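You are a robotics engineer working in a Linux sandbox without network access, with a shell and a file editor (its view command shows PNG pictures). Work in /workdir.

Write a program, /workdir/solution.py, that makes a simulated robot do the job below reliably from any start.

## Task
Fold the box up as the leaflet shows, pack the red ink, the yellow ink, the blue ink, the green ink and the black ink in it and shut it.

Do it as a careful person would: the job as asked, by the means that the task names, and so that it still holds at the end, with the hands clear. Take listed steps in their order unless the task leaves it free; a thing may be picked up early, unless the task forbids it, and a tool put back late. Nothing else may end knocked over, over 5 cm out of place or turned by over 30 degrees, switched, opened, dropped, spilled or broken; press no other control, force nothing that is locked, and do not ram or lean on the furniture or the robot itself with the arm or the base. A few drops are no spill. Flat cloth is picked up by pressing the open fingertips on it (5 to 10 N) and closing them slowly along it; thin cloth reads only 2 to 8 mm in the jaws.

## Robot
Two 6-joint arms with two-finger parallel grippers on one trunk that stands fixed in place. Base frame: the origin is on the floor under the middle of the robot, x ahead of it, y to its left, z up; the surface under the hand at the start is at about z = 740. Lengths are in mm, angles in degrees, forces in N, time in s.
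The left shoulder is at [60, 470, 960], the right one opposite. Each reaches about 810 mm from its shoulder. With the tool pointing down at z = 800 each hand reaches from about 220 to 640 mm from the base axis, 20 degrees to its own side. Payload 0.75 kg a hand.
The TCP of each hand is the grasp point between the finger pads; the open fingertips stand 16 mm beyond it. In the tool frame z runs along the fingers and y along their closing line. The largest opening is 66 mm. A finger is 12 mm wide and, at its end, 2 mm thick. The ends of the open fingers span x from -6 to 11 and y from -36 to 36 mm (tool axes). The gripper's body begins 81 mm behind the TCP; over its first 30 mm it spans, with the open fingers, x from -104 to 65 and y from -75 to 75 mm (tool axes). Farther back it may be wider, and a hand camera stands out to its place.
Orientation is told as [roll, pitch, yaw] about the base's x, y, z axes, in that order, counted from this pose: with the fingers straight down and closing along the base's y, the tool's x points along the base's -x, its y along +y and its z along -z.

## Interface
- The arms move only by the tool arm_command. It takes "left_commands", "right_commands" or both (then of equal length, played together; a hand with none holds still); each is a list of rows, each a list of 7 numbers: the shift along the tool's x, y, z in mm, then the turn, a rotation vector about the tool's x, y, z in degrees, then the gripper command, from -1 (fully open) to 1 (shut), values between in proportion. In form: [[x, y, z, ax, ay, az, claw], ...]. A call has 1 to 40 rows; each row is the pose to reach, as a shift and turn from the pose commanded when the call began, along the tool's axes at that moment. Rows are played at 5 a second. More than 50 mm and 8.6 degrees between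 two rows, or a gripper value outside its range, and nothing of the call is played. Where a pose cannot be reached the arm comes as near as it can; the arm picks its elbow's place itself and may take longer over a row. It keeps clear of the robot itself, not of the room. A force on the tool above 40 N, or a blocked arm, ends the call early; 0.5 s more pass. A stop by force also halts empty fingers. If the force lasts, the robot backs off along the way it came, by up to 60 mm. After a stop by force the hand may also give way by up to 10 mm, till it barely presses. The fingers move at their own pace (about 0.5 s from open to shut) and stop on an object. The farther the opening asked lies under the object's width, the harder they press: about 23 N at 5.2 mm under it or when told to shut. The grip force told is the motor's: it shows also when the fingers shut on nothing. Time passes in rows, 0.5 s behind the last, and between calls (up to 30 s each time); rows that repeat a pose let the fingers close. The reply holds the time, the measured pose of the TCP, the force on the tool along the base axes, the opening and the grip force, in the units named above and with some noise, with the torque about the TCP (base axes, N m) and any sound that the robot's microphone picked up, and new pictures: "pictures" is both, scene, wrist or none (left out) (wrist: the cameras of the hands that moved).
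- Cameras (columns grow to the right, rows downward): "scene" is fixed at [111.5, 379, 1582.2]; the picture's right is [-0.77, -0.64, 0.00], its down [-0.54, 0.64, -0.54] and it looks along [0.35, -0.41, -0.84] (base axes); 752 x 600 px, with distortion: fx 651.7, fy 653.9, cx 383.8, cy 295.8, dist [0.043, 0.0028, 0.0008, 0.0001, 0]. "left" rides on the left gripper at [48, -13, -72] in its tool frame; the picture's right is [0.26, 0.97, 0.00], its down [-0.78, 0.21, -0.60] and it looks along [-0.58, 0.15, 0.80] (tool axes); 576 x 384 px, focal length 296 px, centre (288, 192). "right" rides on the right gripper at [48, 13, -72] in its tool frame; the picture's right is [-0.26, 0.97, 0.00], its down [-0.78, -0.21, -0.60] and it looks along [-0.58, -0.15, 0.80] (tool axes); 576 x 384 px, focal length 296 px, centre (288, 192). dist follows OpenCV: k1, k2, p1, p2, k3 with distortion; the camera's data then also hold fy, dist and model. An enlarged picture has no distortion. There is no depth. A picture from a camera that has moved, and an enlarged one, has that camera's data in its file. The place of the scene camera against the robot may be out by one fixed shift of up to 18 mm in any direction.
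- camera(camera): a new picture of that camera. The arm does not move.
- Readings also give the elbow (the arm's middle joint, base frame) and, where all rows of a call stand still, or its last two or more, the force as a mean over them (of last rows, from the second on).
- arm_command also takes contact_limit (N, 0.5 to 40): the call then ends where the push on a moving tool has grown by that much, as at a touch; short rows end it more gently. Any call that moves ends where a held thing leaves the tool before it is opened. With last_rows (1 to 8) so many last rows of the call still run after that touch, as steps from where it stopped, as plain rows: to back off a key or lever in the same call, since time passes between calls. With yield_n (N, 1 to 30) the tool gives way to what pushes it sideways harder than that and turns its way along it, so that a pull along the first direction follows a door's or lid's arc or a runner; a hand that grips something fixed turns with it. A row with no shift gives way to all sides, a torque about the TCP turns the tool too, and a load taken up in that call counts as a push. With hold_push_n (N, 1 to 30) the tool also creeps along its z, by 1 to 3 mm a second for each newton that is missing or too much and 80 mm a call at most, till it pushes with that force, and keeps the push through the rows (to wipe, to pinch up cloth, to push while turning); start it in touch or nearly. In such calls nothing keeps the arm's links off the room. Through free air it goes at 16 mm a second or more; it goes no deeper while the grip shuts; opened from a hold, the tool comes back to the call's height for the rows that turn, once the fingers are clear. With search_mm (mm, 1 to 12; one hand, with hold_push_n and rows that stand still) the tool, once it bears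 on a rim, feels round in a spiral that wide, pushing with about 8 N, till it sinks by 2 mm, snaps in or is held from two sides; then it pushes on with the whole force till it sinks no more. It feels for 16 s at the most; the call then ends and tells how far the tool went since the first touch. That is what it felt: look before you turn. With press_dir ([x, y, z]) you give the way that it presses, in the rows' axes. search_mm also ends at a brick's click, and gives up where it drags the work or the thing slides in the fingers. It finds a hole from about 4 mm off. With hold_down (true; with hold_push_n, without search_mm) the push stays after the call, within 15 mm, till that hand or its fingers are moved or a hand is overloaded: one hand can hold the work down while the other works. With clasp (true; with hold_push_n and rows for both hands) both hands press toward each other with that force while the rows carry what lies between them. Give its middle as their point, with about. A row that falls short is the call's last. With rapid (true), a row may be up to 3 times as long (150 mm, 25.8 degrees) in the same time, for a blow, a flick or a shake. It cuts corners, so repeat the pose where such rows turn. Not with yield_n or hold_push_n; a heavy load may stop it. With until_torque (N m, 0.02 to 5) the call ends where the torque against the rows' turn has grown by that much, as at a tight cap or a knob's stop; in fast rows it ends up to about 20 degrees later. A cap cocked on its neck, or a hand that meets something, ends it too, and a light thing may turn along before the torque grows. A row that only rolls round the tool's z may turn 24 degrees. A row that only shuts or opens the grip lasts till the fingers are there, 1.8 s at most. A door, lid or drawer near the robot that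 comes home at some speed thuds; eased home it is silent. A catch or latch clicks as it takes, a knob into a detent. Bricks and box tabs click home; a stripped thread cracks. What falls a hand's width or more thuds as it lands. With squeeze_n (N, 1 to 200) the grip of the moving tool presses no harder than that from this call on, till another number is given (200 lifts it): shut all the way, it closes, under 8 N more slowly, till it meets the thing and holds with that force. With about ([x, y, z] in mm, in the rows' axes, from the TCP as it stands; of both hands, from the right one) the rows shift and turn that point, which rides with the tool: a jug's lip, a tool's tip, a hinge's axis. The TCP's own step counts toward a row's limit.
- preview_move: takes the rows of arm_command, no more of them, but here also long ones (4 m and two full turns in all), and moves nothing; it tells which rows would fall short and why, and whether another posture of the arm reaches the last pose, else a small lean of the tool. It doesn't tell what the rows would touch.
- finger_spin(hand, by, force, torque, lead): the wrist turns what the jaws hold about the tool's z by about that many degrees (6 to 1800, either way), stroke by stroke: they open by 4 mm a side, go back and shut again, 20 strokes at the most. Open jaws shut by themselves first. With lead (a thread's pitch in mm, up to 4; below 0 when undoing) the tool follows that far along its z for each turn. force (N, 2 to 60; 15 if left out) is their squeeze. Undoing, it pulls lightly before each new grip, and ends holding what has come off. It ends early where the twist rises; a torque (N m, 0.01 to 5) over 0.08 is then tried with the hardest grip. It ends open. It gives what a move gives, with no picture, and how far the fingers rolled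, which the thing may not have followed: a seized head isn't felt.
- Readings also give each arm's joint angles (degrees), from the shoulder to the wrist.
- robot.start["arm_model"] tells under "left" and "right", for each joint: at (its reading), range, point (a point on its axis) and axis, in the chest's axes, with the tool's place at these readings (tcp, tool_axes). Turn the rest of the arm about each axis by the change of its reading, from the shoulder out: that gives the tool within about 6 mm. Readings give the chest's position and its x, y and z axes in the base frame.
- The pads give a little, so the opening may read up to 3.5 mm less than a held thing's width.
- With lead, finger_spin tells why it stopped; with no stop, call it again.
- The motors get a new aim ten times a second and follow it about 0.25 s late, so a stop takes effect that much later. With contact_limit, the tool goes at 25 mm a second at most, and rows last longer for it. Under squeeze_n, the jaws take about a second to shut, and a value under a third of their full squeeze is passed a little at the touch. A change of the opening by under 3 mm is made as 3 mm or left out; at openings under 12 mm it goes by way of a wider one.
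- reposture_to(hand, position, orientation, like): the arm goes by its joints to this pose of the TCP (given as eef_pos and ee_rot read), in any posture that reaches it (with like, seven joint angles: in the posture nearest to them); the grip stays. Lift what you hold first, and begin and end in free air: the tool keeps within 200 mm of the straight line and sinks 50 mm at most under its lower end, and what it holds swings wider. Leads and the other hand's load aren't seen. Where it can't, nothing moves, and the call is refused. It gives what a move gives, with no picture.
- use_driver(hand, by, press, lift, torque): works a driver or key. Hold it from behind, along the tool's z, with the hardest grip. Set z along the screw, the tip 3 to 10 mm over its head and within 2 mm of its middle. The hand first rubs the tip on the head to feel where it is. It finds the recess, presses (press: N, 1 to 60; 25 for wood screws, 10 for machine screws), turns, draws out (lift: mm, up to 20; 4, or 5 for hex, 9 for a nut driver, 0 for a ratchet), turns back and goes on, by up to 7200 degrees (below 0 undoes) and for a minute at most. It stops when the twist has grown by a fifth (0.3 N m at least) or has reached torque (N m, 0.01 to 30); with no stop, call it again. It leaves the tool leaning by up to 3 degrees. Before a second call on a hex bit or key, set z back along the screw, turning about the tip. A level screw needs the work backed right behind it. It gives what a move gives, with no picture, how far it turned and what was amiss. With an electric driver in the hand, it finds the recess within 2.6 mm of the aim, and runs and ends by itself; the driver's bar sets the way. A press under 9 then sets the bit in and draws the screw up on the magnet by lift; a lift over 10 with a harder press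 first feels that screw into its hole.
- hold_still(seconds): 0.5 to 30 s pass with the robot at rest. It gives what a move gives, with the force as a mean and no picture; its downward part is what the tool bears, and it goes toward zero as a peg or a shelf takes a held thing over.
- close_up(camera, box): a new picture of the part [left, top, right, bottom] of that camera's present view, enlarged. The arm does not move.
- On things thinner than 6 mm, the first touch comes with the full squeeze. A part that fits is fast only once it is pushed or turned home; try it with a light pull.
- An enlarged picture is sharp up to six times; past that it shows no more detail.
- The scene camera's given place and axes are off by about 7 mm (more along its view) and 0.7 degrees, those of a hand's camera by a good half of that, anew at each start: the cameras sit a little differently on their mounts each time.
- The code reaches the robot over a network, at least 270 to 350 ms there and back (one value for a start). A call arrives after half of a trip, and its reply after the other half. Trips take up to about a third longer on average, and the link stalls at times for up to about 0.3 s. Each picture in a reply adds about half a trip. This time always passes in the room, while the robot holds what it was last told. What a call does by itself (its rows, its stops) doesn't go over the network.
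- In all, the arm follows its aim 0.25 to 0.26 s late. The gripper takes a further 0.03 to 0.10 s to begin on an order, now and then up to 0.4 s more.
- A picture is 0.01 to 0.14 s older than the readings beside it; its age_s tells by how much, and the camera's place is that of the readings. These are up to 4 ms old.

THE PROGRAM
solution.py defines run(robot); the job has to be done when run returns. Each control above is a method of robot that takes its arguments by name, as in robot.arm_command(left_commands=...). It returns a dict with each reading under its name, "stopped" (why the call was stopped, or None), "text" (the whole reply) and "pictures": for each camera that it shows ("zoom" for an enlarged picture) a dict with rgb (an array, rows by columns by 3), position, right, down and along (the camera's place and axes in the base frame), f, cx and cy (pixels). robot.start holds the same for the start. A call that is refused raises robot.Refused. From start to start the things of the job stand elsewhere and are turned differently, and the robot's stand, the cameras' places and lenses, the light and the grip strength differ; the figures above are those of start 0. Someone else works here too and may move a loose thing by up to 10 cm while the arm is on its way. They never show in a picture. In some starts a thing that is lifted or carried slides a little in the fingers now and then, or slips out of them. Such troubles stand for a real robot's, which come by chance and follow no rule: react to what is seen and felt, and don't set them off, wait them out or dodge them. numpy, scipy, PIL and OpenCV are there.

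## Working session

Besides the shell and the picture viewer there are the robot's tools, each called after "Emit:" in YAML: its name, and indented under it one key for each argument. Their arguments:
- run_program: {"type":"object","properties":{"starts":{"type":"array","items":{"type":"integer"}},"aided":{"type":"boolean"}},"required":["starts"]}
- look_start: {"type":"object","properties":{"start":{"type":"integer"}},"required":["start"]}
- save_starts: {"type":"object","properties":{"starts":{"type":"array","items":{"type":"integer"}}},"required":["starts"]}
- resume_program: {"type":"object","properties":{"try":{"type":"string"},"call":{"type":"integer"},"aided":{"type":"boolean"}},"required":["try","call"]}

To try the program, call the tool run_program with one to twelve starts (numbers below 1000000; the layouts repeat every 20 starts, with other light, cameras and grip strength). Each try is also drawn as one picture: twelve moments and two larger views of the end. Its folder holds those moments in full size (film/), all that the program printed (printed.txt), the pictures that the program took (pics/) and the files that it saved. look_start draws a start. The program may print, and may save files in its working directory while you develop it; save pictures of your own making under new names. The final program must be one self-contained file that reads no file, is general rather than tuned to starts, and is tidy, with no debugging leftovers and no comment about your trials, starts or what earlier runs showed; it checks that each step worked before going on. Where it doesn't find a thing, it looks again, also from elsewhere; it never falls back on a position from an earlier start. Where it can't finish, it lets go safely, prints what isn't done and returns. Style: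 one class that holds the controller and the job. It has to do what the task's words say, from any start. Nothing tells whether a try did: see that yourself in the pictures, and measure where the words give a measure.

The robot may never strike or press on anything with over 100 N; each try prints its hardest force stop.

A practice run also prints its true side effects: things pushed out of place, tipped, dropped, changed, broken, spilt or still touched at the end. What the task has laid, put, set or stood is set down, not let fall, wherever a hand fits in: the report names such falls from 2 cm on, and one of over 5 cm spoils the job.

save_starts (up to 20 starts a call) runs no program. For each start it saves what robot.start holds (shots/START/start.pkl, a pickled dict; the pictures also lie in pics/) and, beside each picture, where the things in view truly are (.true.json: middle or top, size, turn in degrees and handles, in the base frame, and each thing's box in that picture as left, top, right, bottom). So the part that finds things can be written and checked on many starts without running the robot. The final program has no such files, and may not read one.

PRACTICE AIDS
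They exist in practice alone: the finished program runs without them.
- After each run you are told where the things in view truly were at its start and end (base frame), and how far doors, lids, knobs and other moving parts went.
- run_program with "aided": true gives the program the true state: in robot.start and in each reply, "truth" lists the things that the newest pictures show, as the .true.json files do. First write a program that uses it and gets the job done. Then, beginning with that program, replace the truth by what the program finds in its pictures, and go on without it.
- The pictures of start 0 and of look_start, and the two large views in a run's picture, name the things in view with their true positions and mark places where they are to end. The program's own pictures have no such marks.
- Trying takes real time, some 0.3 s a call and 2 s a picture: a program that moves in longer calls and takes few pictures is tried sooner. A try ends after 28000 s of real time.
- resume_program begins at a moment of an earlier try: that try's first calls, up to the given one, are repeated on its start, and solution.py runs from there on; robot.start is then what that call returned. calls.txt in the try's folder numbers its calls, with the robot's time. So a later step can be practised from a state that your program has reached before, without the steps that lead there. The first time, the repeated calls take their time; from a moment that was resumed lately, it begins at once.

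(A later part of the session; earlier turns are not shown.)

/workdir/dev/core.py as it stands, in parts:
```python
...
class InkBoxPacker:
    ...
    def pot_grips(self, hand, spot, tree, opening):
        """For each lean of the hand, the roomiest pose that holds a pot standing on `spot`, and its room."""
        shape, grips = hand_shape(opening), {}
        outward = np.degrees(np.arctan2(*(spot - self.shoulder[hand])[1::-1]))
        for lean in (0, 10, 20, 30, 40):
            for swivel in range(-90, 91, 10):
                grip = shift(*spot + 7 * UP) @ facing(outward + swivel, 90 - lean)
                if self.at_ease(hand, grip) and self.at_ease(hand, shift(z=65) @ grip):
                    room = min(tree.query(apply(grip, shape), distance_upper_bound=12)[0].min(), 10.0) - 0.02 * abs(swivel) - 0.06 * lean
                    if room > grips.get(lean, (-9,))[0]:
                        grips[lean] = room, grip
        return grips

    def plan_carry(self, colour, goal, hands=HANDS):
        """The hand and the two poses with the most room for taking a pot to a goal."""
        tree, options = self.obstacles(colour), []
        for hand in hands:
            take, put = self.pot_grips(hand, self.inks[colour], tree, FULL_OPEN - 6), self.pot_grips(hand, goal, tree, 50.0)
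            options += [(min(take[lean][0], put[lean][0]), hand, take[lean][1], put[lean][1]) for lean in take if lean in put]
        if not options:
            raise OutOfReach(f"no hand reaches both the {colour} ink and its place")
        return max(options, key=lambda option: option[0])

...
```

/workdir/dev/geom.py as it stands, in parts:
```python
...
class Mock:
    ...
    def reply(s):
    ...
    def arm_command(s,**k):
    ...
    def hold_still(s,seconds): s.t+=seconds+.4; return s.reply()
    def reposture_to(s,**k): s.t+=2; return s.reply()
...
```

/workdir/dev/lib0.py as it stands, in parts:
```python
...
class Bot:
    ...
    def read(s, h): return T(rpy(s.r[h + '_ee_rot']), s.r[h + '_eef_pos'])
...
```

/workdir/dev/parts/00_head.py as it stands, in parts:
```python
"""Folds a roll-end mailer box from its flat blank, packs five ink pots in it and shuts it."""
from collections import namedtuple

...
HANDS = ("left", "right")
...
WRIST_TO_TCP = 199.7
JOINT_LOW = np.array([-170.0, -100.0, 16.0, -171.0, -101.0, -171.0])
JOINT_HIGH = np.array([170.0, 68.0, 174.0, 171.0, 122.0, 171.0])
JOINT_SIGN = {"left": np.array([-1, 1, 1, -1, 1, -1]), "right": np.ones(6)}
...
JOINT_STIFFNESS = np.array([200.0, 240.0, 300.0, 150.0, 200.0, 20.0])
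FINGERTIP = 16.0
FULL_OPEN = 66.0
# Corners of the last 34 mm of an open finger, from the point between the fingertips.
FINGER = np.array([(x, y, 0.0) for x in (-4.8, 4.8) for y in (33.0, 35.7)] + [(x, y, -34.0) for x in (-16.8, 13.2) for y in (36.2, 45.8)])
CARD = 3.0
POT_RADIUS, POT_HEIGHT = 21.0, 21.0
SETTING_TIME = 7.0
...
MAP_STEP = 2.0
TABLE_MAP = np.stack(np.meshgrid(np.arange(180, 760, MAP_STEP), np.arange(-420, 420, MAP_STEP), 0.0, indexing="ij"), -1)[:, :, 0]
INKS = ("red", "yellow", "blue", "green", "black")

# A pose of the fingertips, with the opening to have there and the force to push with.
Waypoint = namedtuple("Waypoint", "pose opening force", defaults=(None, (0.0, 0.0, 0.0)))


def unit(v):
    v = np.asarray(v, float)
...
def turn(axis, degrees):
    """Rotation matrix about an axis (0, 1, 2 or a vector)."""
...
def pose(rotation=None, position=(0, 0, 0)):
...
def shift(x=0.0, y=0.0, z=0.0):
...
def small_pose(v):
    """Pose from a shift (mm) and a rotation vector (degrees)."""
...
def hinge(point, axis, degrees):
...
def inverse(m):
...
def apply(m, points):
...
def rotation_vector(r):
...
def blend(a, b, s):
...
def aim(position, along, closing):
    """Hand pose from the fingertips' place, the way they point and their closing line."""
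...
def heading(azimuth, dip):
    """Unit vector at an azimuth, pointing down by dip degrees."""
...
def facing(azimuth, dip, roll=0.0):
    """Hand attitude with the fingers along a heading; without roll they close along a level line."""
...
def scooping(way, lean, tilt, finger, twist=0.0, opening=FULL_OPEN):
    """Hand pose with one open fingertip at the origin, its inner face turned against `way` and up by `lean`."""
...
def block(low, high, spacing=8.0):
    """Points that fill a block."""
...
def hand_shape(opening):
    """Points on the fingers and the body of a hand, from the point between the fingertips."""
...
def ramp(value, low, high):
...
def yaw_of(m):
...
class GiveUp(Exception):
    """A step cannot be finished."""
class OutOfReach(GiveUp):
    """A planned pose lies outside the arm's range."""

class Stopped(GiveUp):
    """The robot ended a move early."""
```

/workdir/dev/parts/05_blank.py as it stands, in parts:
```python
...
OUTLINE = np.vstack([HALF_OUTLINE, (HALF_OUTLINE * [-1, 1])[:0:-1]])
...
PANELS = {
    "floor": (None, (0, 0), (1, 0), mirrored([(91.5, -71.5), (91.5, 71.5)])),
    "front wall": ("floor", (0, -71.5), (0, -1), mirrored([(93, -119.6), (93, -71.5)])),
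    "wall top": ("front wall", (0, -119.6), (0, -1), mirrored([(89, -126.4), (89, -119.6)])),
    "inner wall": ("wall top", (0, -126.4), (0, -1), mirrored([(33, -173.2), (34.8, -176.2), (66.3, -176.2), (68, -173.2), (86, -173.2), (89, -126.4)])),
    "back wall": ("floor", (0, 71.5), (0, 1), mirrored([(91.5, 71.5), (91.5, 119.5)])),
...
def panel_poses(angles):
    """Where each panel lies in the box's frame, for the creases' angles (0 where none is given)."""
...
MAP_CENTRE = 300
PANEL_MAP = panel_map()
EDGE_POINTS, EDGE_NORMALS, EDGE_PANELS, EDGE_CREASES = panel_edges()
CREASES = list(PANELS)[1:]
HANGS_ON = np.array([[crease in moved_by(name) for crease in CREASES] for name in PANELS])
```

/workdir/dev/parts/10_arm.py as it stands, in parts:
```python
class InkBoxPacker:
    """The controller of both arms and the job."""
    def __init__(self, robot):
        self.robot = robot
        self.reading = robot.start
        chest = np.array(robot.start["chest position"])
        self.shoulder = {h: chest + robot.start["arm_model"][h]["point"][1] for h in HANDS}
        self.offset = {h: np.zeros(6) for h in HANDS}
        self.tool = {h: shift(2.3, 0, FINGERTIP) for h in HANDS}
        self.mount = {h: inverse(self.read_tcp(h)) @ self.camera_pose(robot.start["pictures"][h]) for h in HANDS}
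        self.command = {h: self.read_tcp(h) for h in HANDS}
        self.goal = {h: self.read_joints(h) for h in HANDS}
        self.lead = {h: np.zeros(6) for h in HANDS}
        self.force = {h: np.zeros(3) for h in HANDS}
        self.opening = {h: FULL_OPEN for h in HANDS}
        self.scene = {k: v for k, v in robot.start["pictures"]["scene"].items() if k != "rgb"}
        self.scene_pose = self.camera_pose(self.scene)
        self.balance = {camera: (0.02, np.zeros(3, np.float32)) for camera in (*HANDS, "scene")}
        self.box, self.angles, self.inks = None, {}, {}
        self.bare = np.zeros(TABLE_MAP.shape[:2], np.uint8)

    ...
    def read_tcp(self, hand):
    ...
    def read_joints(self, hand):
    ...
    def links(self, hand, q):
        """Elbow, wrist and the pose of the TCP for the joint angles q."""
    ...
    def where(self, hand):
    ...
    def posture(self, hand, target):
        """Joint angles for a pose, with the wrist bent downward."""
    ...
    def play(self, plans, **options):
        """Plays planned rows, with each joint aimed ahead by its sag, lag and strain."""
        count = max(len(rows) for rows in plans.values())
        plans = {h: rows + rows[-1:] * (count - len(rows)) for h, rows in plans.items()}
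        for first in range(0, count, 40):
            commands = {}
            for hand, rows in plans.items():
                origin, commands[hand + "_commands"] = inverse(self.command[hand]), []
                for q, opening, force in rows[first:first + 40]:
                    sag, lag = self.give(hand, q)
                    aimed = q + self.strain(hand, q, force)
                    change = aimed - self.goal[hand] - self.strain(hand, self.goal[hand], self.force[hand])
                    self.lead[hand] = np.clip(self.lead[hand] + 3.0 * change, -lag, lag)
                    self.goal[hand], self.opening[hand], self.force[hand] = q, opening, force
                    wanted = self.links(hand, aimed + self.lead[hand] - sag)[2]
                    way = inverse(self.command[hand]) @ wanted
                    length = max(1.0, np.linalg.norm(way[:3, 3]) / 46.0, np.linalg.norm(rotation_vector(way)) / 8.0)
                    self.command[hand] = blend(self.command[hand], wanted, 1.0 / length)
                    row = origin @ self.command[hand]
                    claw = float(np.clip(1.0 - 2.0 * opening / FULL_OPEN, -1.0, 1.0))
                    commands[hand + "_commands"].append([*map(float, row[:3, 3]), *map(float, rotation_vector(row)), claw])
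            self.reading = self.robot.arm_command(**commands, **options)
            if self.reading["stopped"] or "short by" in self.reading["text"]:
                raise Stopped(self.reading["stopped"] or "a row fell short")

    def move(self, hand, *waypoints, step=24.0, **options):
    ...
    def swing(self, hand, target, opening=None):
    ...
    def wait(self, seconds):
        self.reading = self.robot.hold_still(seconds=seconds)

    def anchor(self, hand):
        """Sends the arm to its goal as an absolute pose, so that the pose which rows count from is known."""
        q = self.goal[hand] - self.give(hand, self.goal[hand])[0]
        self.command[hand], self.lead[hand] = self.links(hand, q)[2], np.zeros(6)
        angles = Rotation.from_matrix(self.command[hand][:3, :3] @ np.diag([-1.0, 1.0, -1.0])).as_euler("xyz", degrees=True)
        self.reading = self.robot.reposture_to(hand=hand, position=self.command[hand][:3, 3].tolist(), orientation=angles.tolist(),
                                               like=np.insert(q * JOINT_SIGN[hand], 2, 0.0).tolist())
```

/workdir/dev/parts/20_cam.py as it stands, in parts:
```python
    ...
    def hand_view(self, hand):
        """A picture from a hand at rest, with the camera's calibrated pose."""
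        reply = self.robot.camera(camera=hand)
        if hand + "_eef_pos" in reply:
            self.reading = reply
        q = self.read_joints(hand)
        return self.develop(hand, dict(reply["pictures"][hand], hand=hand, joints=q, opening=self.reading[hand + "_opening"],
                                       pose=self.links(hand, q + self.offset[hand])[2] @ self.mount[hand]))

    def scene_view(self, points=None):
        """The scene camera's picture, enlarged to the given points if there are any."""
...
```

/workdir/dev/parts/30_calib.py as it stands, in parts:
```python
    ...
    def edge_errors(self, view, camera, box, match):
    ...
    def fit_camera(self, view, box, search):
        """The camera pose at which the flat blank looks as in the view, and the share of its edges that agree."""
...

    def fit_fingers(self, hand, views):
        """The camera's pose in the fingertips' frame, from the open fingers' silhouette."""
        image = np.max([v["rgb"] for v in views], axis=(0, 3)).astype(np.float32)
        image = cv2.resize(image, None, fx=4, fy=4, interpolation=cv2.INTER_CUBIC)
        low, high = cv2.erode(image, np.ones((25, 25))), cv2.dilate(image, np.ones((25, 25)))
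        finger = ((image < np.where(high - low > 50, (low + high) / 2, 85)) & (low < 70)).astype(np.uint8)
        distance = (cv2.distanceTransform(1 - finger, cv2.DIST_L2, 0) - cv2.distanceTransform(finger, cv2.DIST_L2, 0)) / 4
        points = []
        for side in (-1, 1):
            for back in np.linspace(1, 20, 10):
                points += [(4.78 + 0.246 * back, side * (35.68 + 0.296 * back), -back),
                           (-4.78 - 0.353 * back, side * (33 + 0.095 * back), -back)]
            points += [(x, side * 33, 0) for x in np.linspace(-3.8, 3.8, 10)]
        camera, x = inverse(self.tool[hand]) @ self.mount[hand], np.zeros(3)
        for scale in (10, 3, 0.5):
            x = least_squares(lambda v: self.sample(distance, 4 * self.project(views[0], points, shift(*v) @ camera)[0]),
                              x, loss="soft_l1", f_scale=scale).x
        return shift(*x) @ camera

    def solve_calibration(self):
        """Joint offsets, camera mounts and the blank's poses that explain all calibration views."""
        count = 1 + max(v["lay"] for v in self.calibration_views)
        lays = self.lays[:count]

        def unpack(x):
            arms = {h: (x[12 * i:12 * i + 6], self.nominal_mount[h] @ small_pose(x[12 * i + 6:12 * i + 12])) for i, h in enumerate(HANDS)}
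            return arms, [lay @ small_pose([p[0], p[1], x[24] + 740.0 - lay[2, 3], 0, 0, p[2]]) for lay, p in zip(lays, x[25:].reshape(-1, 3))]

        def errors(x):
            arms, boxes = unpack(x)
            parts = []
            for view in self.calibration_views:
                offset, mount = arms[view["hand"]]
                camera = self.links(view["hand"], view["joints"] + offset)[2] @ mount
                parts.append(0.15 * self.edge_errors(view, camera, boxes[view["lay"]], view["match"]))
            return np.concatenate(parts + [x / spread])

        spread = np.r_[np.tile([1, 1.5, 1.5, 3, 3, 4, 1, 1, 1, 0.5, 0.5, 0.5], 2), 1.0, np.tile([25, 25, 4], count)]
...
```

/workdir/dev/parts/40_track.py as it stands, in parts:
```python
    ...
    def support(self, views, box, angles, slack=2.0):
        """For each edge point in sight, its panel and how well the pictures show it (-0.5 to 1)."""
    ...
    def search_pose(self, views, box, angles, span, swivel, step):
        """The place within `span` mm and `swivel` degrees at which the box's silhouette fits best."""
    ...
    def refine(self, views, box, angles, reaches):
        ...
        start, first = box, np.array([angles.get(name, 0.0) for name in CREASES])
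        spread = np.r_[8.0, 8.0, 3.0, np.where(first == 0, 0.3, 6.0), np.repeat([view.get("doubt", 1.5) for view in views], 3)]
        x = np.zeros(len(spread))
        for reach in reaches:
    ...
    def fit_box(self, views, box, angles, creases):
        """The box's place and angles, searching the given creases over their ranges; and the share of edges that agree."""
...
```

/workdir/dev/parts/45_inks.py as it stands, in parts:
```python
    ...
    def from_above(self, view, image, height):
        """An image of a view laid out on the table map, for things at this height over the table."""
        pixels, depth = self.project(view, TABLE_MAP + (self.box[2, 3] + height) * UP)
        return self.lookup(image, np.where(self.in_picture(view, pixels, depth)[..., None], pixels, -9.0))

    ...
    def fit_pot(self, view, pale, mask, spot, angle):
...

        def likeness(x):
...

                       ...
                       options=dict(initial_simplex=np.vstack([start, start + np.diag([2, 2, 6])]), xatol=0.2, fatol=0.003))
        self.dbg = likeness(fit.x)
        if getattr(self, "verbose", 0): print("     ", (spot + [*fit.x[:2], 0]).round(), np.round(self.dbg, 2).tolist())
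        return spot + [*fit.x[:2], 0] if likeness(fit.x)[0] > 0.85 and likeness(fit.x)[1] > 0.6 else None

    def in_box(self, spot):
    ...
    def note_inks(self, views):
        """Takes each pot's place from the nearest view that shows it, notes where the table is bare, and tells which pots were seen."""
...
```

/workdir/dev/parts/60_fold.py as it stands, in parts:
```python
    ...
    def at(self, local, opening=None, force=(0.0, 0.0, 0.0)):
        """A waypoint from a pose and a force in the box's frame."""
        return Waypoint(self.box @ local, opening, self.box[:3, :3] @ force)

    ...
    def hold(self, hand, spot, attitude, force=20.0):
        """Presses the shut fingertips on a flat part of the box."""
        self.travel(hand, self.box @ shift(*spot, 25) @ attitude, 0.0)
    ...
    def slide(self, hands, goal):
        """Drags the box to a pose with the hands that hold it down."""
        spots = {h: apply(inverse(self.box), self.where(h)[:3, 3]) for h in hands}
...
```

```bash
cd /workdir/dev; cp -r parts parts_v1; python - <<'EOF'
def sub(p,*pairs):
    s=open(p).read()
    for a,b in pairs:
        assert a in s,(p,a)
        s=s.replace(a,b)
    open(p,'w').write(s)
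sub('parts/45_inks.py',('''        self.dbg = likeness(fit.x)
        if getattr(self, "verbose", 0): print("     ", (spot + [*fit.x[:2], 0]).round(), np.round(self.dbg, 2).tolist())
        return spot + [*fit.x[:2], 0] if likeness(fit.x)[0] > 0.85 and likeness(fit.x)[1] > 0.6 else None
''','''        return spot + [*fit.x[:2], 0] if likeness(fit.x)[0] > 0.8 and -fit.fun > 1.56 else None
'''))
open('parts/45_inks.py','a').write('''
    def survey_inks(self, wanted=INKS):
        """Looks for the pots with the scene camera and from above, from one place after another till all are seen."""
        seen = self.note_inks([self.scene_view()])
        for hand, x, y, azimuth in INK_LOOKOUTS:
            self.park(OTHER[hand])
            self.travel(hand, pose(None, [x, y, self.box[2, 3] + 230.0]) @ facing(azimuth, 65), FULL_OPEN)
            self.wait(0.5)
            seen |= self.note_inks([self.hand_view(hand), self.scene_view()])
            if seen >= set(wanted):
                return
        raise GiveUp(f"the {' and the '.join(sorted(set(wanted) - seen))} ink cannot be found")
''')
sub('parts/00_head.py',('''INKS = ("red", "yellow", "blue", "green", "black")
''','''INKS = ("red", "yellow", "blue", "green", "black")
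# Where a hand looks for the pots from: x, y and the azimuth of its fingers.
INK_LOOKOUTS = (("left", 430, 90, -70), ("left", 480, 200, -20), ("left", 400, -60, -80), ("left", 330, 150, -110), ("right", 440, -130, 60))
# Where the box's floor lies for each stage of the work, so that both arms reach what they need.
STATIONS = {"far side": (360, -180), "near side": (422, -180), "far ears": (355, -205), "front wall": (345, -185),
            "roll": (340, -100), "lid": (365, -80)}
'''),('''UP = np''','''OTHER = {"left": "right", "right": "left"}
UP = np'''),('''class Stopped(GiveUp):
    """The robot ended a move early."""
''','''class Stopped(GiveUp):
    """The robot ended a move early."""
'''))
sub('parts/10_arm.py',('''        self.box, self.angles, self.inks = None, {}, {}
''','''        self.table = 740.0
        self.box, self.angles, self.set_creases = None, {}, set()
        self.holding, self.wall_grip = {h: None for h in HANDS}, None
        self.inks, self.packed, self.clicks = {}, set(), 0
'''),('''            self.reading = self.robot.arm_command(**commands, **options)
            if self.reading["stopped"] or "short by" in self.reading["text"]:
                raise Stopped(self.reading["stopped"] or "a row fell short")
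''','''            self.note(self.robot.arm_command(**commands, **options))
            if self.reading["stopped"] or "short by" in self.reading["text"]:
                for hand in HANDS:
                    self.goal[hand], self.command[hand], self.force[hand] = self.read_joints(hand), self.read_tcp(hand), np.zeros(3)
                raise Stopped(self.reading["stopped"] or "a row fell short")
'''),('''        self.reading = self.robot.hold_still(seconds=seconds)
''','''        self.note(self.robot.hold_still(seconds=seconds))

    def note(self, reply):
        self.reading = reply
        self.clicks += sum(line.count("click") for line in reply["text"].splitlines() if line.startswith("heard"))
'''),('''        self.reading = self.robot.reposture_to(hand=hand, position=self.command[hand][:3, 3].tolist(), orientation=angles.tolist(),
                                               like=np.insert(q * JOINT_SIGN[hand], 2, 0.0).tolist())
''','''        self.note(self.robot.reposture_to(hand=hand, position=self.command[hand][:3, 3].tolist(), orientation=angles.tolist(),
                                          like=np.insert(q * JOINT_SIGN[hand], 2, 0.0).tolist()))

    def within_reach(self, hand, target):
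        """The pose, drawn toward the shoulder as far as the arm needs it to be."""
        wrist = apply(target @ inverse(self.tool[hand]), [0, 0, -WRIST_TO_TCP]) - self.shoulder[hand]
        excess = np.hypot(*wrist[:2]) - np.sqrt(max(592.0**2 - wrist[2] ** 2, 1.0))
        return shift(*(-max(excess, 0.0) * unit(wrist[:2]))) @ target

    def at_ease(self, hand, target):
        """Whether the arm reaches a pose with room to spare and with its wrist well bent."""
        try:
            q = self.posture(hand, target)
        except OutOfReach:
            return False
        return q[2] > 38.0 and q[4] > 16.0 and np.all(q > JOINT_LOW + 5) and np.all(q < JOINT_HIGH - 5)

    def raised(self, hand, target, height):
        """The pose lifted to a height over the table."""
        lift = self.table + height - target[2, 3]
        return self.within_reach(hand, shift(z=lift) @ target) if lift > 0 else target

    def rise(self, hand, height):
        return Waypoint(self.raised(hand, self.target(hand), height))

    def travel(self, hand, target, opening=None, height=120.0):
        """Takes a hand up, over and down to a pose."""
        self.let_go(hand)
        if self.target(hand)[2, 3] < self.table + height - 10:
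            self.move(hand, self.rise(hand, height))
        self.swing(hand, self.raised(hand, target, height), opening)
        if self.table + height > target[2, 3] + 1:
            self.move(hand, target)

    def park(self, hand):
        """Takes a hand out to its own side, clear of the work."""
        target = shift(330, np.sign(self.shoulder[hand][1]) * 430, self.table + 260) @ facing(0, 90)
        if np.linalg.norm(self.target(hand)[:3, 3] - target[:3, 3]) > 30:
            self.travel(hand, target, FULL_OPEN, 190)
'''))
sub('parts/20_cam.py',('''        if hand + "_eef_pos" in reply:
            self.reading = reply
''','''        if hand + "_eef_pos" in reply:
            self.note(reply)
'''))
s=open('parts/45_inks.py').read().replace('self.box[2, 3]','self.table'); open('parts/45_inks.py','w').write(s)

s=open('parts/30_calib.py').read(); s=s[:s.index('    def solve_calibration')]
s+='''    def solve_calibration(self, views, blank, mounts, on_tips):
        """Sets the joint offsets, the camera mounts and the blank's pose that explain all views; gives the error in pixels."""
        def unpack(x):
            arms = {h: (x[12 * i:12 * i + 6], mounts[h] @ small_pose(x[12 * i + 6:12 * i + 12])) for i, h in enumerate(HANDS)}
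            return arms, blank @ small_pose([*x[24:27], 0, 0, x[27]])

        def errors(x):
            arms, box = unpack(x)
            parts = [x / spread]
            for view in views:
                offset, mount = arms[view["hand"]]
                parts.append(0.15 * self.edge_errors(view, self.links(view["hand"], view["joints"] + offset)[2] @ mount, box, view["match"]))
            return np.concatenate(parts)

        spread = np.r_[np.tile([1, 1.5, 1.5, 3, 3, 4, 1, 1, 1, 0.5, 0.5, 0.5], 2), 25, 25, 1, 4]
        fit = least_squares(errors, np.zeros(len(spread)), method="lm")
        arms, self.box = unpack(fit.x)
        for hand, (offset, mount) in arms.items():
            self.offset[hand], self.mount[hand], self.tool[hand] = offset, mount, mount @ inverse(on_tips[hand])
        return np.sqrt(np.mean(fit.fun[len(spread):] ** 2)) / 0.15

    def find_blank(self):
        """Searches the table for the flat blank with the scene camera, and failing that with each hand's camera."""
        middle = pose(turn(2, 180), [400, -160, self.table])
        for hand in (None, "right", "left"):
            if hand:
                azimuth = -np.sign(self.shoulder[hand][1]) * 65.0
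                self.travel(hand, shift(*middle[:3, 3] - 300 * heading(azimuth, 70)) @ facing(azimuth, 50), FULL_OPEN)
                self.wait(0.5)
            view = self.hand_view(hand) if hand else self.scene_view()
            self.box = self.fit_box([view], self.search_pose([view], middle, {}, 198, 57, 9), {}, {})[0]
            if hand:
                self.park(hand)
            if self.fit_camera(view, self.box, 3)[2] > 0.6:
                return
        raise GiveUp("the flat box cannot be found")

    def view_blank(self, hand, swivel, dip, roll, distance):
        """A picture of the blank from one side, with its edges matched if they can be."""
        side = -np.sign(self.shoulder[hand][1])
        centre = apply(self.box, [0, 30 * side - 10, 0])
        outward = np.degrees(np.arctan2(*(centre - self.shoulder[hand])[1::-1]))
        target = facing(outward + side * swivel, dip, side * roll)
        target[:3, 3] = centre - distance * unit(target[:3, :3] @ [-0.35, 0, 1])
        self.swing(hand, self.within_reach(hand, self.raised(hand, target, 85)))
        self.wait(0.5)
        view = self.hand_view(hand)
        _, view["match"], view["share"] = self.fit_camera(view, self.box, 6 if self.offset[hand].any() else 12)
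        return view

    def calibrate(self):
        """Learns where the fingertips and all three cameras truly are, from pictures of the flat blank."""
        mounts = dict(self.mount)
        on_tips = {h: inverse(self.tool[h]) @ mounts[h] for h in HANDS}
        for _ in range(3):
            self.find_blank()
            blank, views = self.box, []
            before = inverse(self.fit_camera(self.scene_view(), blank, 3)[0]) @ blank
            for hand in HANDS:
                self.offset[hand], pictures = np.zeros(6), []
                for lookout in BLANK_LOOKOUTS:
                    pictures.append(self.view_blank(hand, *lookout))
                    if pictures[-1]["share"] > 0.5:
                        views.append(pictures[-1])
                        self.solve_calibration(views, blank, mounts, on_tips)
                self.park(hand)
                on_tips[hand] = self.fit_fingers(pictures, on_tips[hand])
                mounts[hand] = NOMINAL_TOOL @ on_tips[hand]
            if min(sum(view["hand"] == h for view in views) for h in HANDS) < 4:
                continue
            error = self.solve_calibration(views, blank, mounts, on_tips)
            camera, _, share = self.fit_camera(self.scene_view(apply(self.box, np.c_[1.3 * OUTLINE, 0 * OUTLINE[:, 0]])), self.box, 3)
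            moved = inverse(before) @ inverse(camera) @ self.box
            self.log("calibration", error, share, [round(v["share"], 2) for v in views], moved[:3, 3], rotation_vector(moved), self.offset, self.box[:3, 3])
            if error < 3.0 and share > 0.6 and np.linalg.norm(moved[:2, 3]) < 4.0 and abs(yaw_of(moved)) < 1.5:
                self.scene_pose, self.table = camera, self.box[2, 3]
                return
        raise GiveUp("the cameras do not agree on where the box lies")
'''
s=s.replace('def fit_fingers(self, hand, views):','def fit_fingers(self, views, camera):').replace('''        camera, x = inverse(self.tool[hand]) @ self.mount[hand], np.zeros(3)
''','''        x = np.zeros(3)
''')
open('parts/30_calib.py','w').write(s)
sub('parts/10_arm.py',('shift(2.3, 0, FINGERTIP) for h','NOMINAL_TOOL for h'))
sub('parts/00_head.py',('''# Where a hand looks for the pots''','''# Where a hand looks at the blank from: swivel, dip, roll and distance.
BLANK_LOOKOUTS = ((0, 70, 0, 230), (35, 55, 60, 170), (-40, 60, -70, 170), (0, 45, 100, 150), (20, 75, -100, 130), (-25, 50, 20, 120))
# Where a hand looks for the pots'''),('''FINGERTIP = 16.0
''','''NOMINAL_TOOL = np.array([[1, 0, 0, 2.3], [0, 1, 0, 0], [0, 0, 1, 16.0], [0, 0, 0, 1]])
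'''),('''# Corners of the last 34 mm of an open finger, from the point between the fingertips.
FINGER = np.array([(x, y, 0.0) for x in (-4.8, 4.8) for y in (33.0, 35.7)] + [(x, y, -34.0) for x in (-16.8, 13.2) for y in (36.2, 45.8)])
''',''))
sub('parts/40_track.py',('np.where(first == 0, 0.3, 6.0)','np.where((first == 0) | [name in self.set_creases for name in CREASES], 0.05, 6.0)'))
open('parts/40_track.py','a').write('''
    def find_box(self, *names):
        """Looks at the box with all free cameras, and searches the angles of the named creases anew. Tells how far it had moved."""
        self.wait(0.5)
        corners = np.vstack([apply(panel, np.c_[PANELS[name][3], 0 * PANELS[name][3][:, 0]]) for name, panel in panel_poses(self.angles).items()])
        views = [self.hand_view(h) for h in HANDS if self.holding[h] is None and np.linalg.norm(self.target(h)[:3, 3] - self.box[:3, 3]) < 400]
        views.append(self.scene_view(apply(self.box, block(corners.min(0) - 20, corners.max(0) + 30, 500))))
        creases = {name: RANGES.get(name, (0, 120)) for name in names}
        box, angles, share = self.fit_box(views, self.box, self.angles, creases)
        if share < 0.75:
            loose = {name: RANGES.get(name, (0, 120)) for name in CREASES if name in angles and name not in self.set_creases}
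            options = [(box, angles, share), self.fit_box(views, box, angles, {**loose, **creases})]
            if options[1][2] < 0.75:
                start = self.search_pose(views + [self.scene_view()], self.box, self.angles, 126, 45, 9)
                options.append(self.fit_box(views, start, self.angles, creases))
            box, angles, share = max(options, key=lambda option: (self.support(views, *option[:2])[1] - 0.3).sum())
        self.log_box(box, angles, share, names)
        if share < 0.55:
            raise GiveUp("the box is not seen well enough")
        way, self.box, self.angles = inverse(self.box) @ box, box, angles
        return np.linalg.norm(way[:2, 3]) + 2.5 * abs(yaw_of(way))

    def check_box(self):
        """Looks at the box just before a hand goes to it."""
        if self.find_box() > 25.0:
            raise GiveUp("the box has moved")
''')
sub('parts/05_blank.py',('''CREASES = list(PANELS)[1:]
''','''CREASES = list(PANELS)[1:]
RANGES = {"back wall": (0, 98), "lid": (-11, 100), "front wall": (0, 98)}
'''))
EOF
cat > parts/50_hold.py <<'EOF'

    # ---------------------------------------------------------------- holding and sliding the box

    def at(self, local, opening=None, force=(0.0, 0.0, 0.0)):
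        """A waypoint from a pose and a force in the box's frame."""
        return Waypoint(self.box @ local, opening, self.box[:3, :3] @ force)

    def station(self, name):
        return pose(turn(2, 180), [*STATIONS[name], self.table])

    def obstacles(self, skip=None, panels=True):
        """A search tree over the robot's stand, the leaflet's side of the table, the pots and the box's standing panels."""
        far = max(570.0, self.inks[skip][0] + 35.0 if skip else 0.0)
        parts = [block((170, -500, 800), (182, 400, 835), 14), apply(shift(far, 0, self.table) @ pose(turn(1, 25)), block((0, -520, 0), (0, 160, 290), 10))]
        for name, panel in panel_poses(self.angles).items() if panels else ():
            cells = np.argwhere(PANEL_MAP[::3, ::3] == list(PANELS).index(name))[:, ::-1] * 3 - MAP_CENTRE
            points = apply(panel, np.c_[cells, np.full(len(cells), CARD / 2)])
            parts.append(apply(self.box, points[points[:, 2] > 6]))
        ring = np.array([heading(a, 0) * r + z * UP for a in range(0, 360, 12) for r, z in ((POT_RADIUS, 10), (POT_RADIUS, POT_HEIGHT), (12, POT_HEIGHT))])
        parts += [spot + ring for colour, spot in self.inks.items() if colour != skip]
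        return cKDTree(np.vstack(parts))

    def hold(self, hand, spot, attitude, force):
        """Presses the shut fingertips on a flat part of the box."""
        touch = shift(*spot, CARD + 2) @ attitude
        if self.holding[hand] != spot:
            self.travel(hand, self.box @ shift(z=70) @ touch, 0.0)
            self.check_box()
            self.holding[hand] = spot
            self.move(hand, self.at(shift(z=20) @ touch), step=16)
            self.move(hand, self.at(touch), self.at(touch, force=(0, 0, force[2])), step=8)
        self.lean_on(hand, force)

    def lean_on(self, hand, force):
        self.move(hand, Waypoint(self.target(hand), None, self.box[:3, :3] @ force))

    def let_go(self, hand):
        """Lifts a hand straight up off the box, if it holds it."""
        if self.holding[hand] == "wall":
            self.move(hand, self.target(hand))
            self.grip(hand, 26, 4)
        if self.holding[hand]:
            self.move(hand, self.target(hand), self.rise(hand, 20), step=10)
            self.move(hand, self.rise(hand, 60), self.rise(hand, 120))
        self.holding[hand] = None

    def stand_by(self):
        self.travel("right", self.box @ shift(40, 140, 150) @ facing(270, 65, 0), FULL_OPEN, 130)

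    def slide(self, hands, goal, force=12.0):
        """Drags the box to a pose with the hands that hold it down."""
        spots = {h: apply(inverse(self.box), self.where(h)[:3, 3]) for h in hands}
        lag = {h: np.zeros(3) for h in hands}
        for _ in range(3):
            plans = {}
            for hand in hands:
                here = self.target(hand)
                end = np.r_[(apply(goal, spots[hand]) + lag[hand])[:2], here[2, 3]]
                pull = 5.0 * unit(end - here[:3, 3] + 1e-6)
                plans[hand] = [Waypoint(here, None, -force * UP)]
                plans[hand] += [Waypoint(pose(here[:3, :3], p), None, pull - force * UP) for p in np.linspace(here[:3, 3], end, 11)[1:]]
                plans[hand].append(Waypoint(plans[hand][-1].pose, None, -force * UP))
            self.play({h: self.plan(h, plans[h], 40.0) for h in hands})
            short = {h: (apply(goal, spots[h]) - self.where(h)[:3, 3]) * [1, 1, 0] for h in hands}
            if max(np.linalg.norm(v) for v in short.values()) < 4.0:
                break
            lag = {h: np.clip(lag[h] + short[h], -12, 12) for h in hands}
        self.box = shift(*-np.mean(list(short.values()), 0)) @ goal

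    def dragging_attitude(self, hand, spot, goal):
        """The steepest roomy attitude, in the box's frame, at which a hand can hold a spot all the way to a goal."""
        tree, shape, options = self.obstacles(panels=False), hand_shape(0.0), []
        inward = -np.sign(self.shoulder[hand][1])
        for azimuth in range(100, 20, -15):
            for dip in (60, 54, 48, 42, 36):
                attitude = facing(inward * azimuth, dip)
                poses = [shift(*apply(blend(self.box, goal, s), [*spot, CARD])) @ attitude for s in (0.0, 0.5, 1.0)]
                if all(self.at_ease(hand, p) and self.at_ease(hand, shift(z=70) @ p) for p in poses):
                    room = min(tree.query(apply(p, shape), distance_upper_bound=30)[0].min() for p in poses)
                    options.append((min(room, 20.0) + 0.2 * dip + 0.03 * azimuth, pose(self.box[:3, :3].T) @ attitude))
        if not options:
            raise OutOfReach(f"the {hand} hand cannot reach the box")
        return max(options, key=lambda option: option[0])[1]

    def lies_at(self, name, slack=14.0):
        way = inverse(self.box) @ self.station(name)
        return np.linalg.norm(way[:2, 3]) < slack and abs(yaw_of(way)) < slack / 3.0

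    def bring(self, name):
        """Drags the box with both hands to a station, with its front to the left."""
        for _ in range(3):
            if self.lies_at(name):
                return
            self.stand_by()
            self.let_go("left")
            for hand, spot in (("left", (0, -140)), ("right", (0, 130))):
                self.hold(hand, spot, self.dragging_attitude(hand, spot, self.station(name)), (0, 0, -11))
            self.slide(HANDS, self.station(name), 11.0)
            self.let_go("right")
            self.let_go("left")
            self.find_box()
        if not self.lies_at(name, 25.0):
            raise GiveUp("the box does not slide to its place")
EOF
python - <<'EOF'
s=open('/workdir/dev/parts_v1/60_fold.py').read()
new='''
    # ---------------------------------------------------------------- folding the tray

    def scoop(self, hand, name, station, width, attitude, top, pry, setting, sway=0.0):
        """Pries a flat panel off the table with one finger, bends it past its place and lets the crease set."""
        _, origin, way, _ = PANELS[name]
        frame = pose(np.column_stack([[*way, 0], np.cross(UP, [*way, 0]), UP]), [*np.where(np.abs(way) > 0, origin, station), 0])
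        lever, radius = 2.0 + 150.0 / width, width - 15

        def point(x, z, push=0.0, lift=0.0):
            leaning = turn(frame[:3, 1], sway * ramp(z, 60.0, 85.0))
            return self.at(pose(leaning, apply(frame, [x, 0, z])) @ attitude, FULL_OPEN, frame[:3, :3] @ [-push, 0, lift])

        def arc(distance, angle, inward=0.0, onward=0.0):
            c, s = np.cos(np.radians(angle)), np.sin(np.radians(angle))
            return point(distance * c, low + distance * s, inward * c + onward * s, onward * c - inward * s)

        self.travel(hand, point(width + 14, 50).pose, FULL_OPEN)
        self.check_box()
        self.move(hand, point(width + 9, 8), point(width + 9, 0, lift=-2), step=9)
        low = (inverse(self.box) @ self.where(hand) @ inverse(attitude))[2, 3]
        self.trace(hand, "down", frame, attitude)
        if self.angles.get(name, 0.0) < 12:
            self.move(hand, point(width + 9, low, 2, -3), point(width - 1, low, 4, -3), point(width - 1, low, 13, -3), step=3)
            self.trace(hand, "in", frame, attitude)
            self.move(hand, *[arc(width - 1, a, 13, min(lever, 0.5 * a)) for a in np.linspace(0, pry, int(pry / 2.2))], step=6)
            self.trace(hand, "pried", frame, attitude)
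            self.wait(1.5)
            self.move(hand, arc(width, pry - 2), arc(width + 10, pry - 6), point(width + 8, 8), point(width + 8, low + 1), step=9)
            self.trace(hand, "popped", frame, attitude)
        self.move(hand, point(width - 4, low + 1, 1), point(width - 5, low + 1, 4), step=5)
        self.trace(hand, "under", frame, attitude)
        self.move(hand, *[arc(np.interp(a, [0, 50], [width - 6, radius]), a, np.interp(a, [30, 70, 105, 130], [5, 0, 0, 4]),
                              lever * np.interp(a, [70, 130], [1, 1.6])) for a in np.linspace(7, top, int(top / 7))], step=12)
        self.trace(hand, "top", frame, attitude)
        self.wait(setting)
        self.move(hand, *[arc(radius, a) for a in np.linspace(top, 90, 5)], point(0.8 * radius, radius + 4), point(0.9 * radius, radius + 37), step=14)
        self.move(hand, self.rise(hand, 130))
        self.find_box(name)

    def fold_side(self, side):
        """Stands a side up with the right hand while the left holds the floor down."""
        name = SIDES[side] + " side"
        if self.holding["left"] == (15, -50) and not self.lies_at(name):
            self.slide(["left"], self.station(name), 13.0)
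            self.find_box()
        self.bring(name)
        if not self.holding["left"]:
            self.stand_by()
        self.hold("left", (15, -50), facing(100, 53, 90), (7 * side, 0, -22))
        if side < 0:
            self.scoop("right", name, 30, 48.3, scooping((-1, 0), 15, 0, -1), 146, 26, 15)
        else:
            self.scoop("right", name, 52, 48.3, scooping((1, 0), 12, 3, -1, 15), 148, 26, 15)

    def hold_for_ears(self, side):
        spot = (-30, -160) if side > 0 else (45, -160)
        self.bring("near side" if side > 0 else "far ears")
        if self.holding["left"] != spot:
            self.stand_by()
        self.hold("left", spot, facing(80, 50, -90), (0, 0, -16))

    def fold_ear(self, side, end):
        """Sweeps an ear round into the box with a fingertip of the right hand, low down, and lets the crease set."""
        wall, ear = SIDES[side] + " side", f"{SIDES[side]} {ENDS[end]} ear"
        finger, opening, top = 1 if side < 0 < end else -1, 34.0, 140.0

        def point(angle, push=0.0, gap=0.0, lift=0.0):
            panel = panel_poses({wall: np.interp(angle, [0, 70], [min(self.angles[wall], 82), 76]), ear: angle})[ear]
            facing_panel = panel_poses({wall: 80.0, ear: np.clip(angle, 15, 125)})[ear]
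            attitude = pose(facing_panel[:3, :3]) @ aim([0, 0, 0], [-side, 0, 0.1], [0, 0, finger]) @ shift(y=finger * opening / 2)
            return self.at(shift(*apply(panel, [side * 104.0, end * 112.0, -gap - 1.0]) + lift * UP) @ attitude, opening, push * panel[:3, 2])

        self.hold_for_ears(side)
        self.travel("right", point(0, gap=16, lift=55).pose, opening, 110)
        self.check_box()
        self.move("right", point(0, gap=16, lift=50), point(0, gap=12), point(0, gap=2), *[point(a, 3) for a in np.linspace(10, 40, 4)], step=10)
        self.move("right", *[point(a, 3) for a in np.linspace(50, top, 10)], step=12)
        self.trace("right", "ear")
        self.wait(SETTING_TIME)
        self.move("right", *[point(a) for a in np.linspace(top - 15, 85, 4)], point(85, gap=14), point(85, gap=14, lift=60), step=16)
        self.move("right", self.rise("right", 130))
        self.find_box(ear, wall)

    def nudge_side(self, side):
        """Pushes a side upright, so that it comes to rest as high as its crease lets it."""
        attitude = scooping((side, 0), 12, 0, -1)
        self.hold_for_ears(side)
        self.travel("right", self.box @ shift(side * 128, 0, 36) @ attitude, FULL_OPEN)
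        self.move("right", self.at(shift(side * 91, 0, 36) @ attitude, None, (-3 * side, 0, 0)), step=8)
        self.trace("right", "nudged")
        self.wait(2)
        self.move("right", self.at(shift(side * 115, 0, 36) @ attitude), self.rise("right", 120), step=12)
        self.find_box(SIDES[side] + " side")

    def raise_front(self):
        """Scoops the front wall up with the left hand while the right holds the floor down."""
        if self.angles.get("front wall", 0.0) < 5:
            self.bring("front wall")
        if self.holding["right"] != (0, 20):
            self.travel("left", self.box @ shift(0, -200, 130) @ facing(90, 60), FULL_OPEN)
        self.hold("right", (0, 20), facing(270, 48, 90), (0, -5, -18))
        self.scoop("left", "front wall", 0, 101.7, scooping((0, -1), 17, 0, -1), 88, 36, SETTING_TIME, 18)

    def straddle(self, y, z, opening, lean=0.0, force=(0.0, 0.0, 0.0)):
        """A waypoint for the left hand astride the front wall, from the place of its inner fingertip."""
        return self.at(shift(48, y, z) @ scooping((0, -1), lean, 0, -1, 0, opening) @ shift(y=opening), opening, force)

    def jaws(self, wall, top, inner, lean, opening, push, gap=0.0):
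        """A waypoint with the left hand's inner fingertip on the inner wall, for the three creases' angles."""
        panel = panel_poses({"front wall": wall, "wall top": top, "inner wall": inner})["inner wall"]
        return self.straddle(*apply(panel, [0, -157.0, -gap])[1:], opening, lean, push * panel[:3, 2])

    def roll_front(self):
        """Rolls the front wall over the ears between the left hand's fingers and wipes it down till its tabs click."""
        roll = ("front wall", "wall top", "inner wall")
        if self.holding["right"] != (0, 20):
            self.travel("left", self.box @ shift(0, -200, 150) @ facing(90, 60), FULL_OPEN)
        self.hold("right", (0, 20), facing(270, 48, 90), (0, 0, -12))
        if not self.lies_at("roll"):
            self.slide(["right"], self.station("roll"))
        self.lean_on("right", (0, -4, -18))
        wall, top, inner = [self.angles.get(name, 0.0) for name in roll]
        first = (wall, top, inner, np.interp(top + inner, [0, 40], [40, 28]), 30, 0, 6)
        self.travel("left", shift(y=40) @ self.jaws(*first).pose, 30, 140)
        self.check_box()
        self.move("left", self.jaws(*first), step=8)
        self.clicks = 0
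        if top < 25:
            self.move("left", *[self.jaws(*w) for w in BENDING if w[0] > wall + 4], step=6)
            self.trace("left", "bent")
            self.wait(4)
            self.move("left", *[self.jaws(*w) for w in EASING], step=10)
            self.trace("left", "eased")
            top = inner = 0.0
        self.move("left", *[self.jaws(*w) for w in ROLLING if w[1] + w[2] > top + inner or w[0] > 82], step=6)
        self.trace("left", "rolled")
        attitude, self.holding["right"] = facing(275, 48, 90), (0, 62)
        self.move("right", self.target("right"), *[self.at(shift(0, y, z) @ attitude) for y, z in ((40, 15), (62, 12), (62, 5))],
                  self.at(shift(0, 62, 5) @ attitude, None, (0, 0, -12)), step=10)
        self.holding["left"] = "wall"
        self.move("left", *[self.straddle(*w) for w in PINCHING], step=5)
        self.wait(2)
        self.trace("left", "pinched")
        for _ in range(3):
            for force in (10, 16, 22):
                if not self.clicks:
                    self.move("left", self.straddle(-67, 5, 2, 0, (0, -5, -force)))
                    self.wait(1)
                    self.trace("left", f"wiped {force}")
            if self.clicks:
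                break
            self.move("left", self.straddle(-67, 5, 2), self.straddle(-58, 7, 20), self.straddle(-58, 14, 20), self.straddle(-66, 14, 2), step=5)
            self.wait(1)
        self.let_go("left")
        self.let_go("right")
        if self.clicks:
            self.angles.update(LOCKED)
            self.set_creases = set(LOCKED) - {"front wall"}
        self.find_box(*roll[:1 if self.clicks else 3])
        self.set_creases = set(LOCKED) if self.clicks and self.angles.get("front wall", 0.0) > 82 else set()
'''
open('/workdir/dev/parts/60_fold.py','w').write(new)
open('/workdir/dev/parts/05_blank.py','a').write('''SIDES, ENDS = {1: "near", -1: "far"}, {1: "back", -1: "front"}
# The angles of the tray's creases once the tabs are in their slots.
LOCKED = {"front wall": 90.0, "wall top": 82.0, "inner wall": 98.0, "near side": 89.0, "far side": 89.0, "near front ear": 90.0, "far front ear": 90.0}

# The left hand's way in rolling the front wall: the three creases' angles, its lean, opening and push, and its gap to the card.
BENDING = ((48, 4, 3, 40, 30, 0, 6), (60, 9, 7, 36, 30, 2, 3), (70, 15, 12, 32, 32, 3, 3), (80, 22, 17, 28, 36, 4, 3),
           (88, 30, 24, 25, 40, 5, 2), (91, 45, 40, 25, 42, 7, 1))
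EASING = ((90, 30, 5, 25, 40, 0, 3), (65, 25, 5, 30, 34, 0, 4), (48, 25, 5, 30, 34, 0, 12))
ROLLING = ((60, 32, 6, 28, 34, 1, 3), (72, 40, 7, 26, 38, 2, 3), (80, 50, 8, 25, 44, 3, 2), (82, 68, 10, 22, 50, 4, 1),
           (83, 88, 12, 18, 54, 5), (84, 94, 35, 12, 48, 6), (86, 94, 58, 6, 40, 6))
# And on from there till it pinches the wall: its inner fingertip's y and z, its opening, lean and force.
PINCHING = ((-44, 21, 40, 3, (0, -2, 0)), (-39, 14, 40, 0, (0, 2, -3)), (-39, 7, 40, 0, (0, 0, -1)), (-48, 7, 30, 0, (0, -3, 0)),
            (-56, 7, 19, 0, (0, -2, 0)), (-64, 7, 2))
# The pots' places in the box.
SEATS = ((42, 28), (-42, 28), (42, -26), (-42, -26), (0, 1))
''')
EOF
cat > parts/65_lid.py <<'EOF'

    # ---------------------------------------------------------------- folding the lid

    def carry_box(self, goal, tilt=0.0):
        """The waypoint at which the left hand, pinching the front wall, has the box at this pose, tipped forward by `tilt`."""
        return Waypoint(goal @ hinge([0, -73, 0], 0, tilt) @ self.wall_grip, None, (0.0, 0.0, -5.0))

    def hold_tray(self):
        """Pinches the front wall with the left hand and draws the box to the station for the lid."""
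        if self.holding["left"] != "wall":
            if self.angles.get("back wall", 0.0) < 15:
                self.stand_by()
            grip = self.straddle(-57, 10, 24).pose
            self.travel("left", self.raised("left", grip, 75), 24)
            self.check_box()
            self.move("left", self.straddle(-57, 58, 24), self.straddle(-57, 10, 24), step=10)
            self.holding["left"] = "wall"
            self.move("left", *[self.straddle(-67.5, 10, 0)] * 3, step=5)
            if not 4.0 < self.reading["left_opening"] < 15.0:
                raise GiveUp("the left hand has missed the front wall")
            self.find_box()
        self.wall_grip = inverse(self.box) @ self.target("left")
        if not self.lies_at("lid", 8.0):
            self.move("left", self.carry_box(self.station("lid")), step=8)
            self.box = self.station("lid")
            self.find_box()
            self.wall_grip = inverse(self.box) @ self.target("left")
        self.move("left", self.carry_box(self.box))

    def raise_lid(self):
        """Tips the tray so that the lid leaves the table, and sweeps the lid up from below."""
        def hook(angle, radius=200.0):
            c, s = np.cos(np.radians(angle)), np.sin(np.radians(angle))
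            return self.at(shift(0, 71.5 + radius * c, radius * s) @ facing(270, np.interp(angle, [15, 100], [38, 72]), 0), 0.0)

        self.hold_tray()
        start = self.angles.get("back wall", 0.0)
        self.travel("right", self.box @ shift(0, 325, 40) @ facing(270, 38, 0), 0.0, 120 + 2 * start)
        if start < 15:
            self.move("left", self.carry_box(self.box, 19), step=6)
        self.move("right", self.at(shift(0, 310, 14) @ facing(270, 38, 0)), hook(4, 190), hook(12, 195), step=12)
        self.trace("right", "under")
        self.play({"left": self.plan("left", [self.carry_box(self.box)], 6), "right": self.plan("right", [hook(a) for a in (16, 20, 25)], 8)})
        radius = 200.0 if self.angles.get("flap", 0.0) < 20 else 165.0
        self.move("right", *[hook(a, radius) for a in np.linspace(32, 100, 11)])
        self.trace("right", "100")
        self.wait(SETTING_TIME)
        self.move("right", *[hook(a, radius) for a in np.linspace(92, 45, 7)], hook(42, 260))
        self.angles.setdefault("lid", -1.0)
        self.find_box("back wall")

    def on_panel(self, name, angles, point, along, opening):
        """A waypoint with the fingers on either face of a panel, for the creases' angles."""
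        panel = panel_poses({**self.angles, **angles})[name]
        return self.at(panel @ aim([*point, CARD / 2], [*along, 0], UP), opening)

    def pinch_panel(self, name, point):
        """Takes a panel of the raised lid between the right hand's fingers, coming from beyond the flap."""
        self.hold_tray()
        self.swing("right", point(self.angles.get(name, 0.0), 44, -80 if "wing" in name else -45).pose, 44)
        self.check_box()
        start = self.angles.get(name, 0.0)
        self.move("right", point(start, 44, -20), point(start, 44), step=14)
        self.grip("right", 0, 4)
        self.trace("right", "gripped")
        return start

    def fold_wing(self, side):
        """Pinches a wing of the raised lid and turns it about its crease."""
        name, top = SIDES[side] + " wing", 156.0

        def point(angle, opening, depth=19.0):
            lean = np.radians(30.0 * angle / top)
            way = np.array([-side * np.sin(lean), -np.cos(lean)])
            wall = self.angles["back wall"] + (side < 0) * np.interp(angle, [85, top], [0, 18])
            return self.on_panel(name, {name: angle, "back wall": wall}, [side * 110, 220] + (depth - 19.0) * way, way, opening)

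        start = self.pinch_panel(name, point)
        self.move("right", *[point(a, 0) for a in np.linspace(10, top, 15) if a > start])
        self.trace("right", "top")
        self.wait(SETTING_TIME + 5)
        self.move("right", *[point(a, 0) for a in np.linspace(top - 10, 90, 5)])
        self.move("right", point(90, 20), point(90, 20), point(90, 20, -80), step=16)
        self.angles[name] = 85.0
        self.find_box("back wall", name)

    def fold_flap(self):
        """Pinches the flap and turns it about its crease while the lid sinks back."""
        top = 125.0

        def point(angle, opening, depth=20.0, wall=None):
            if wall is None:
                wall = np.interp(angle, [self.angles.get("flap", 0.0), top], [self.angles["back wall"], 18.0])
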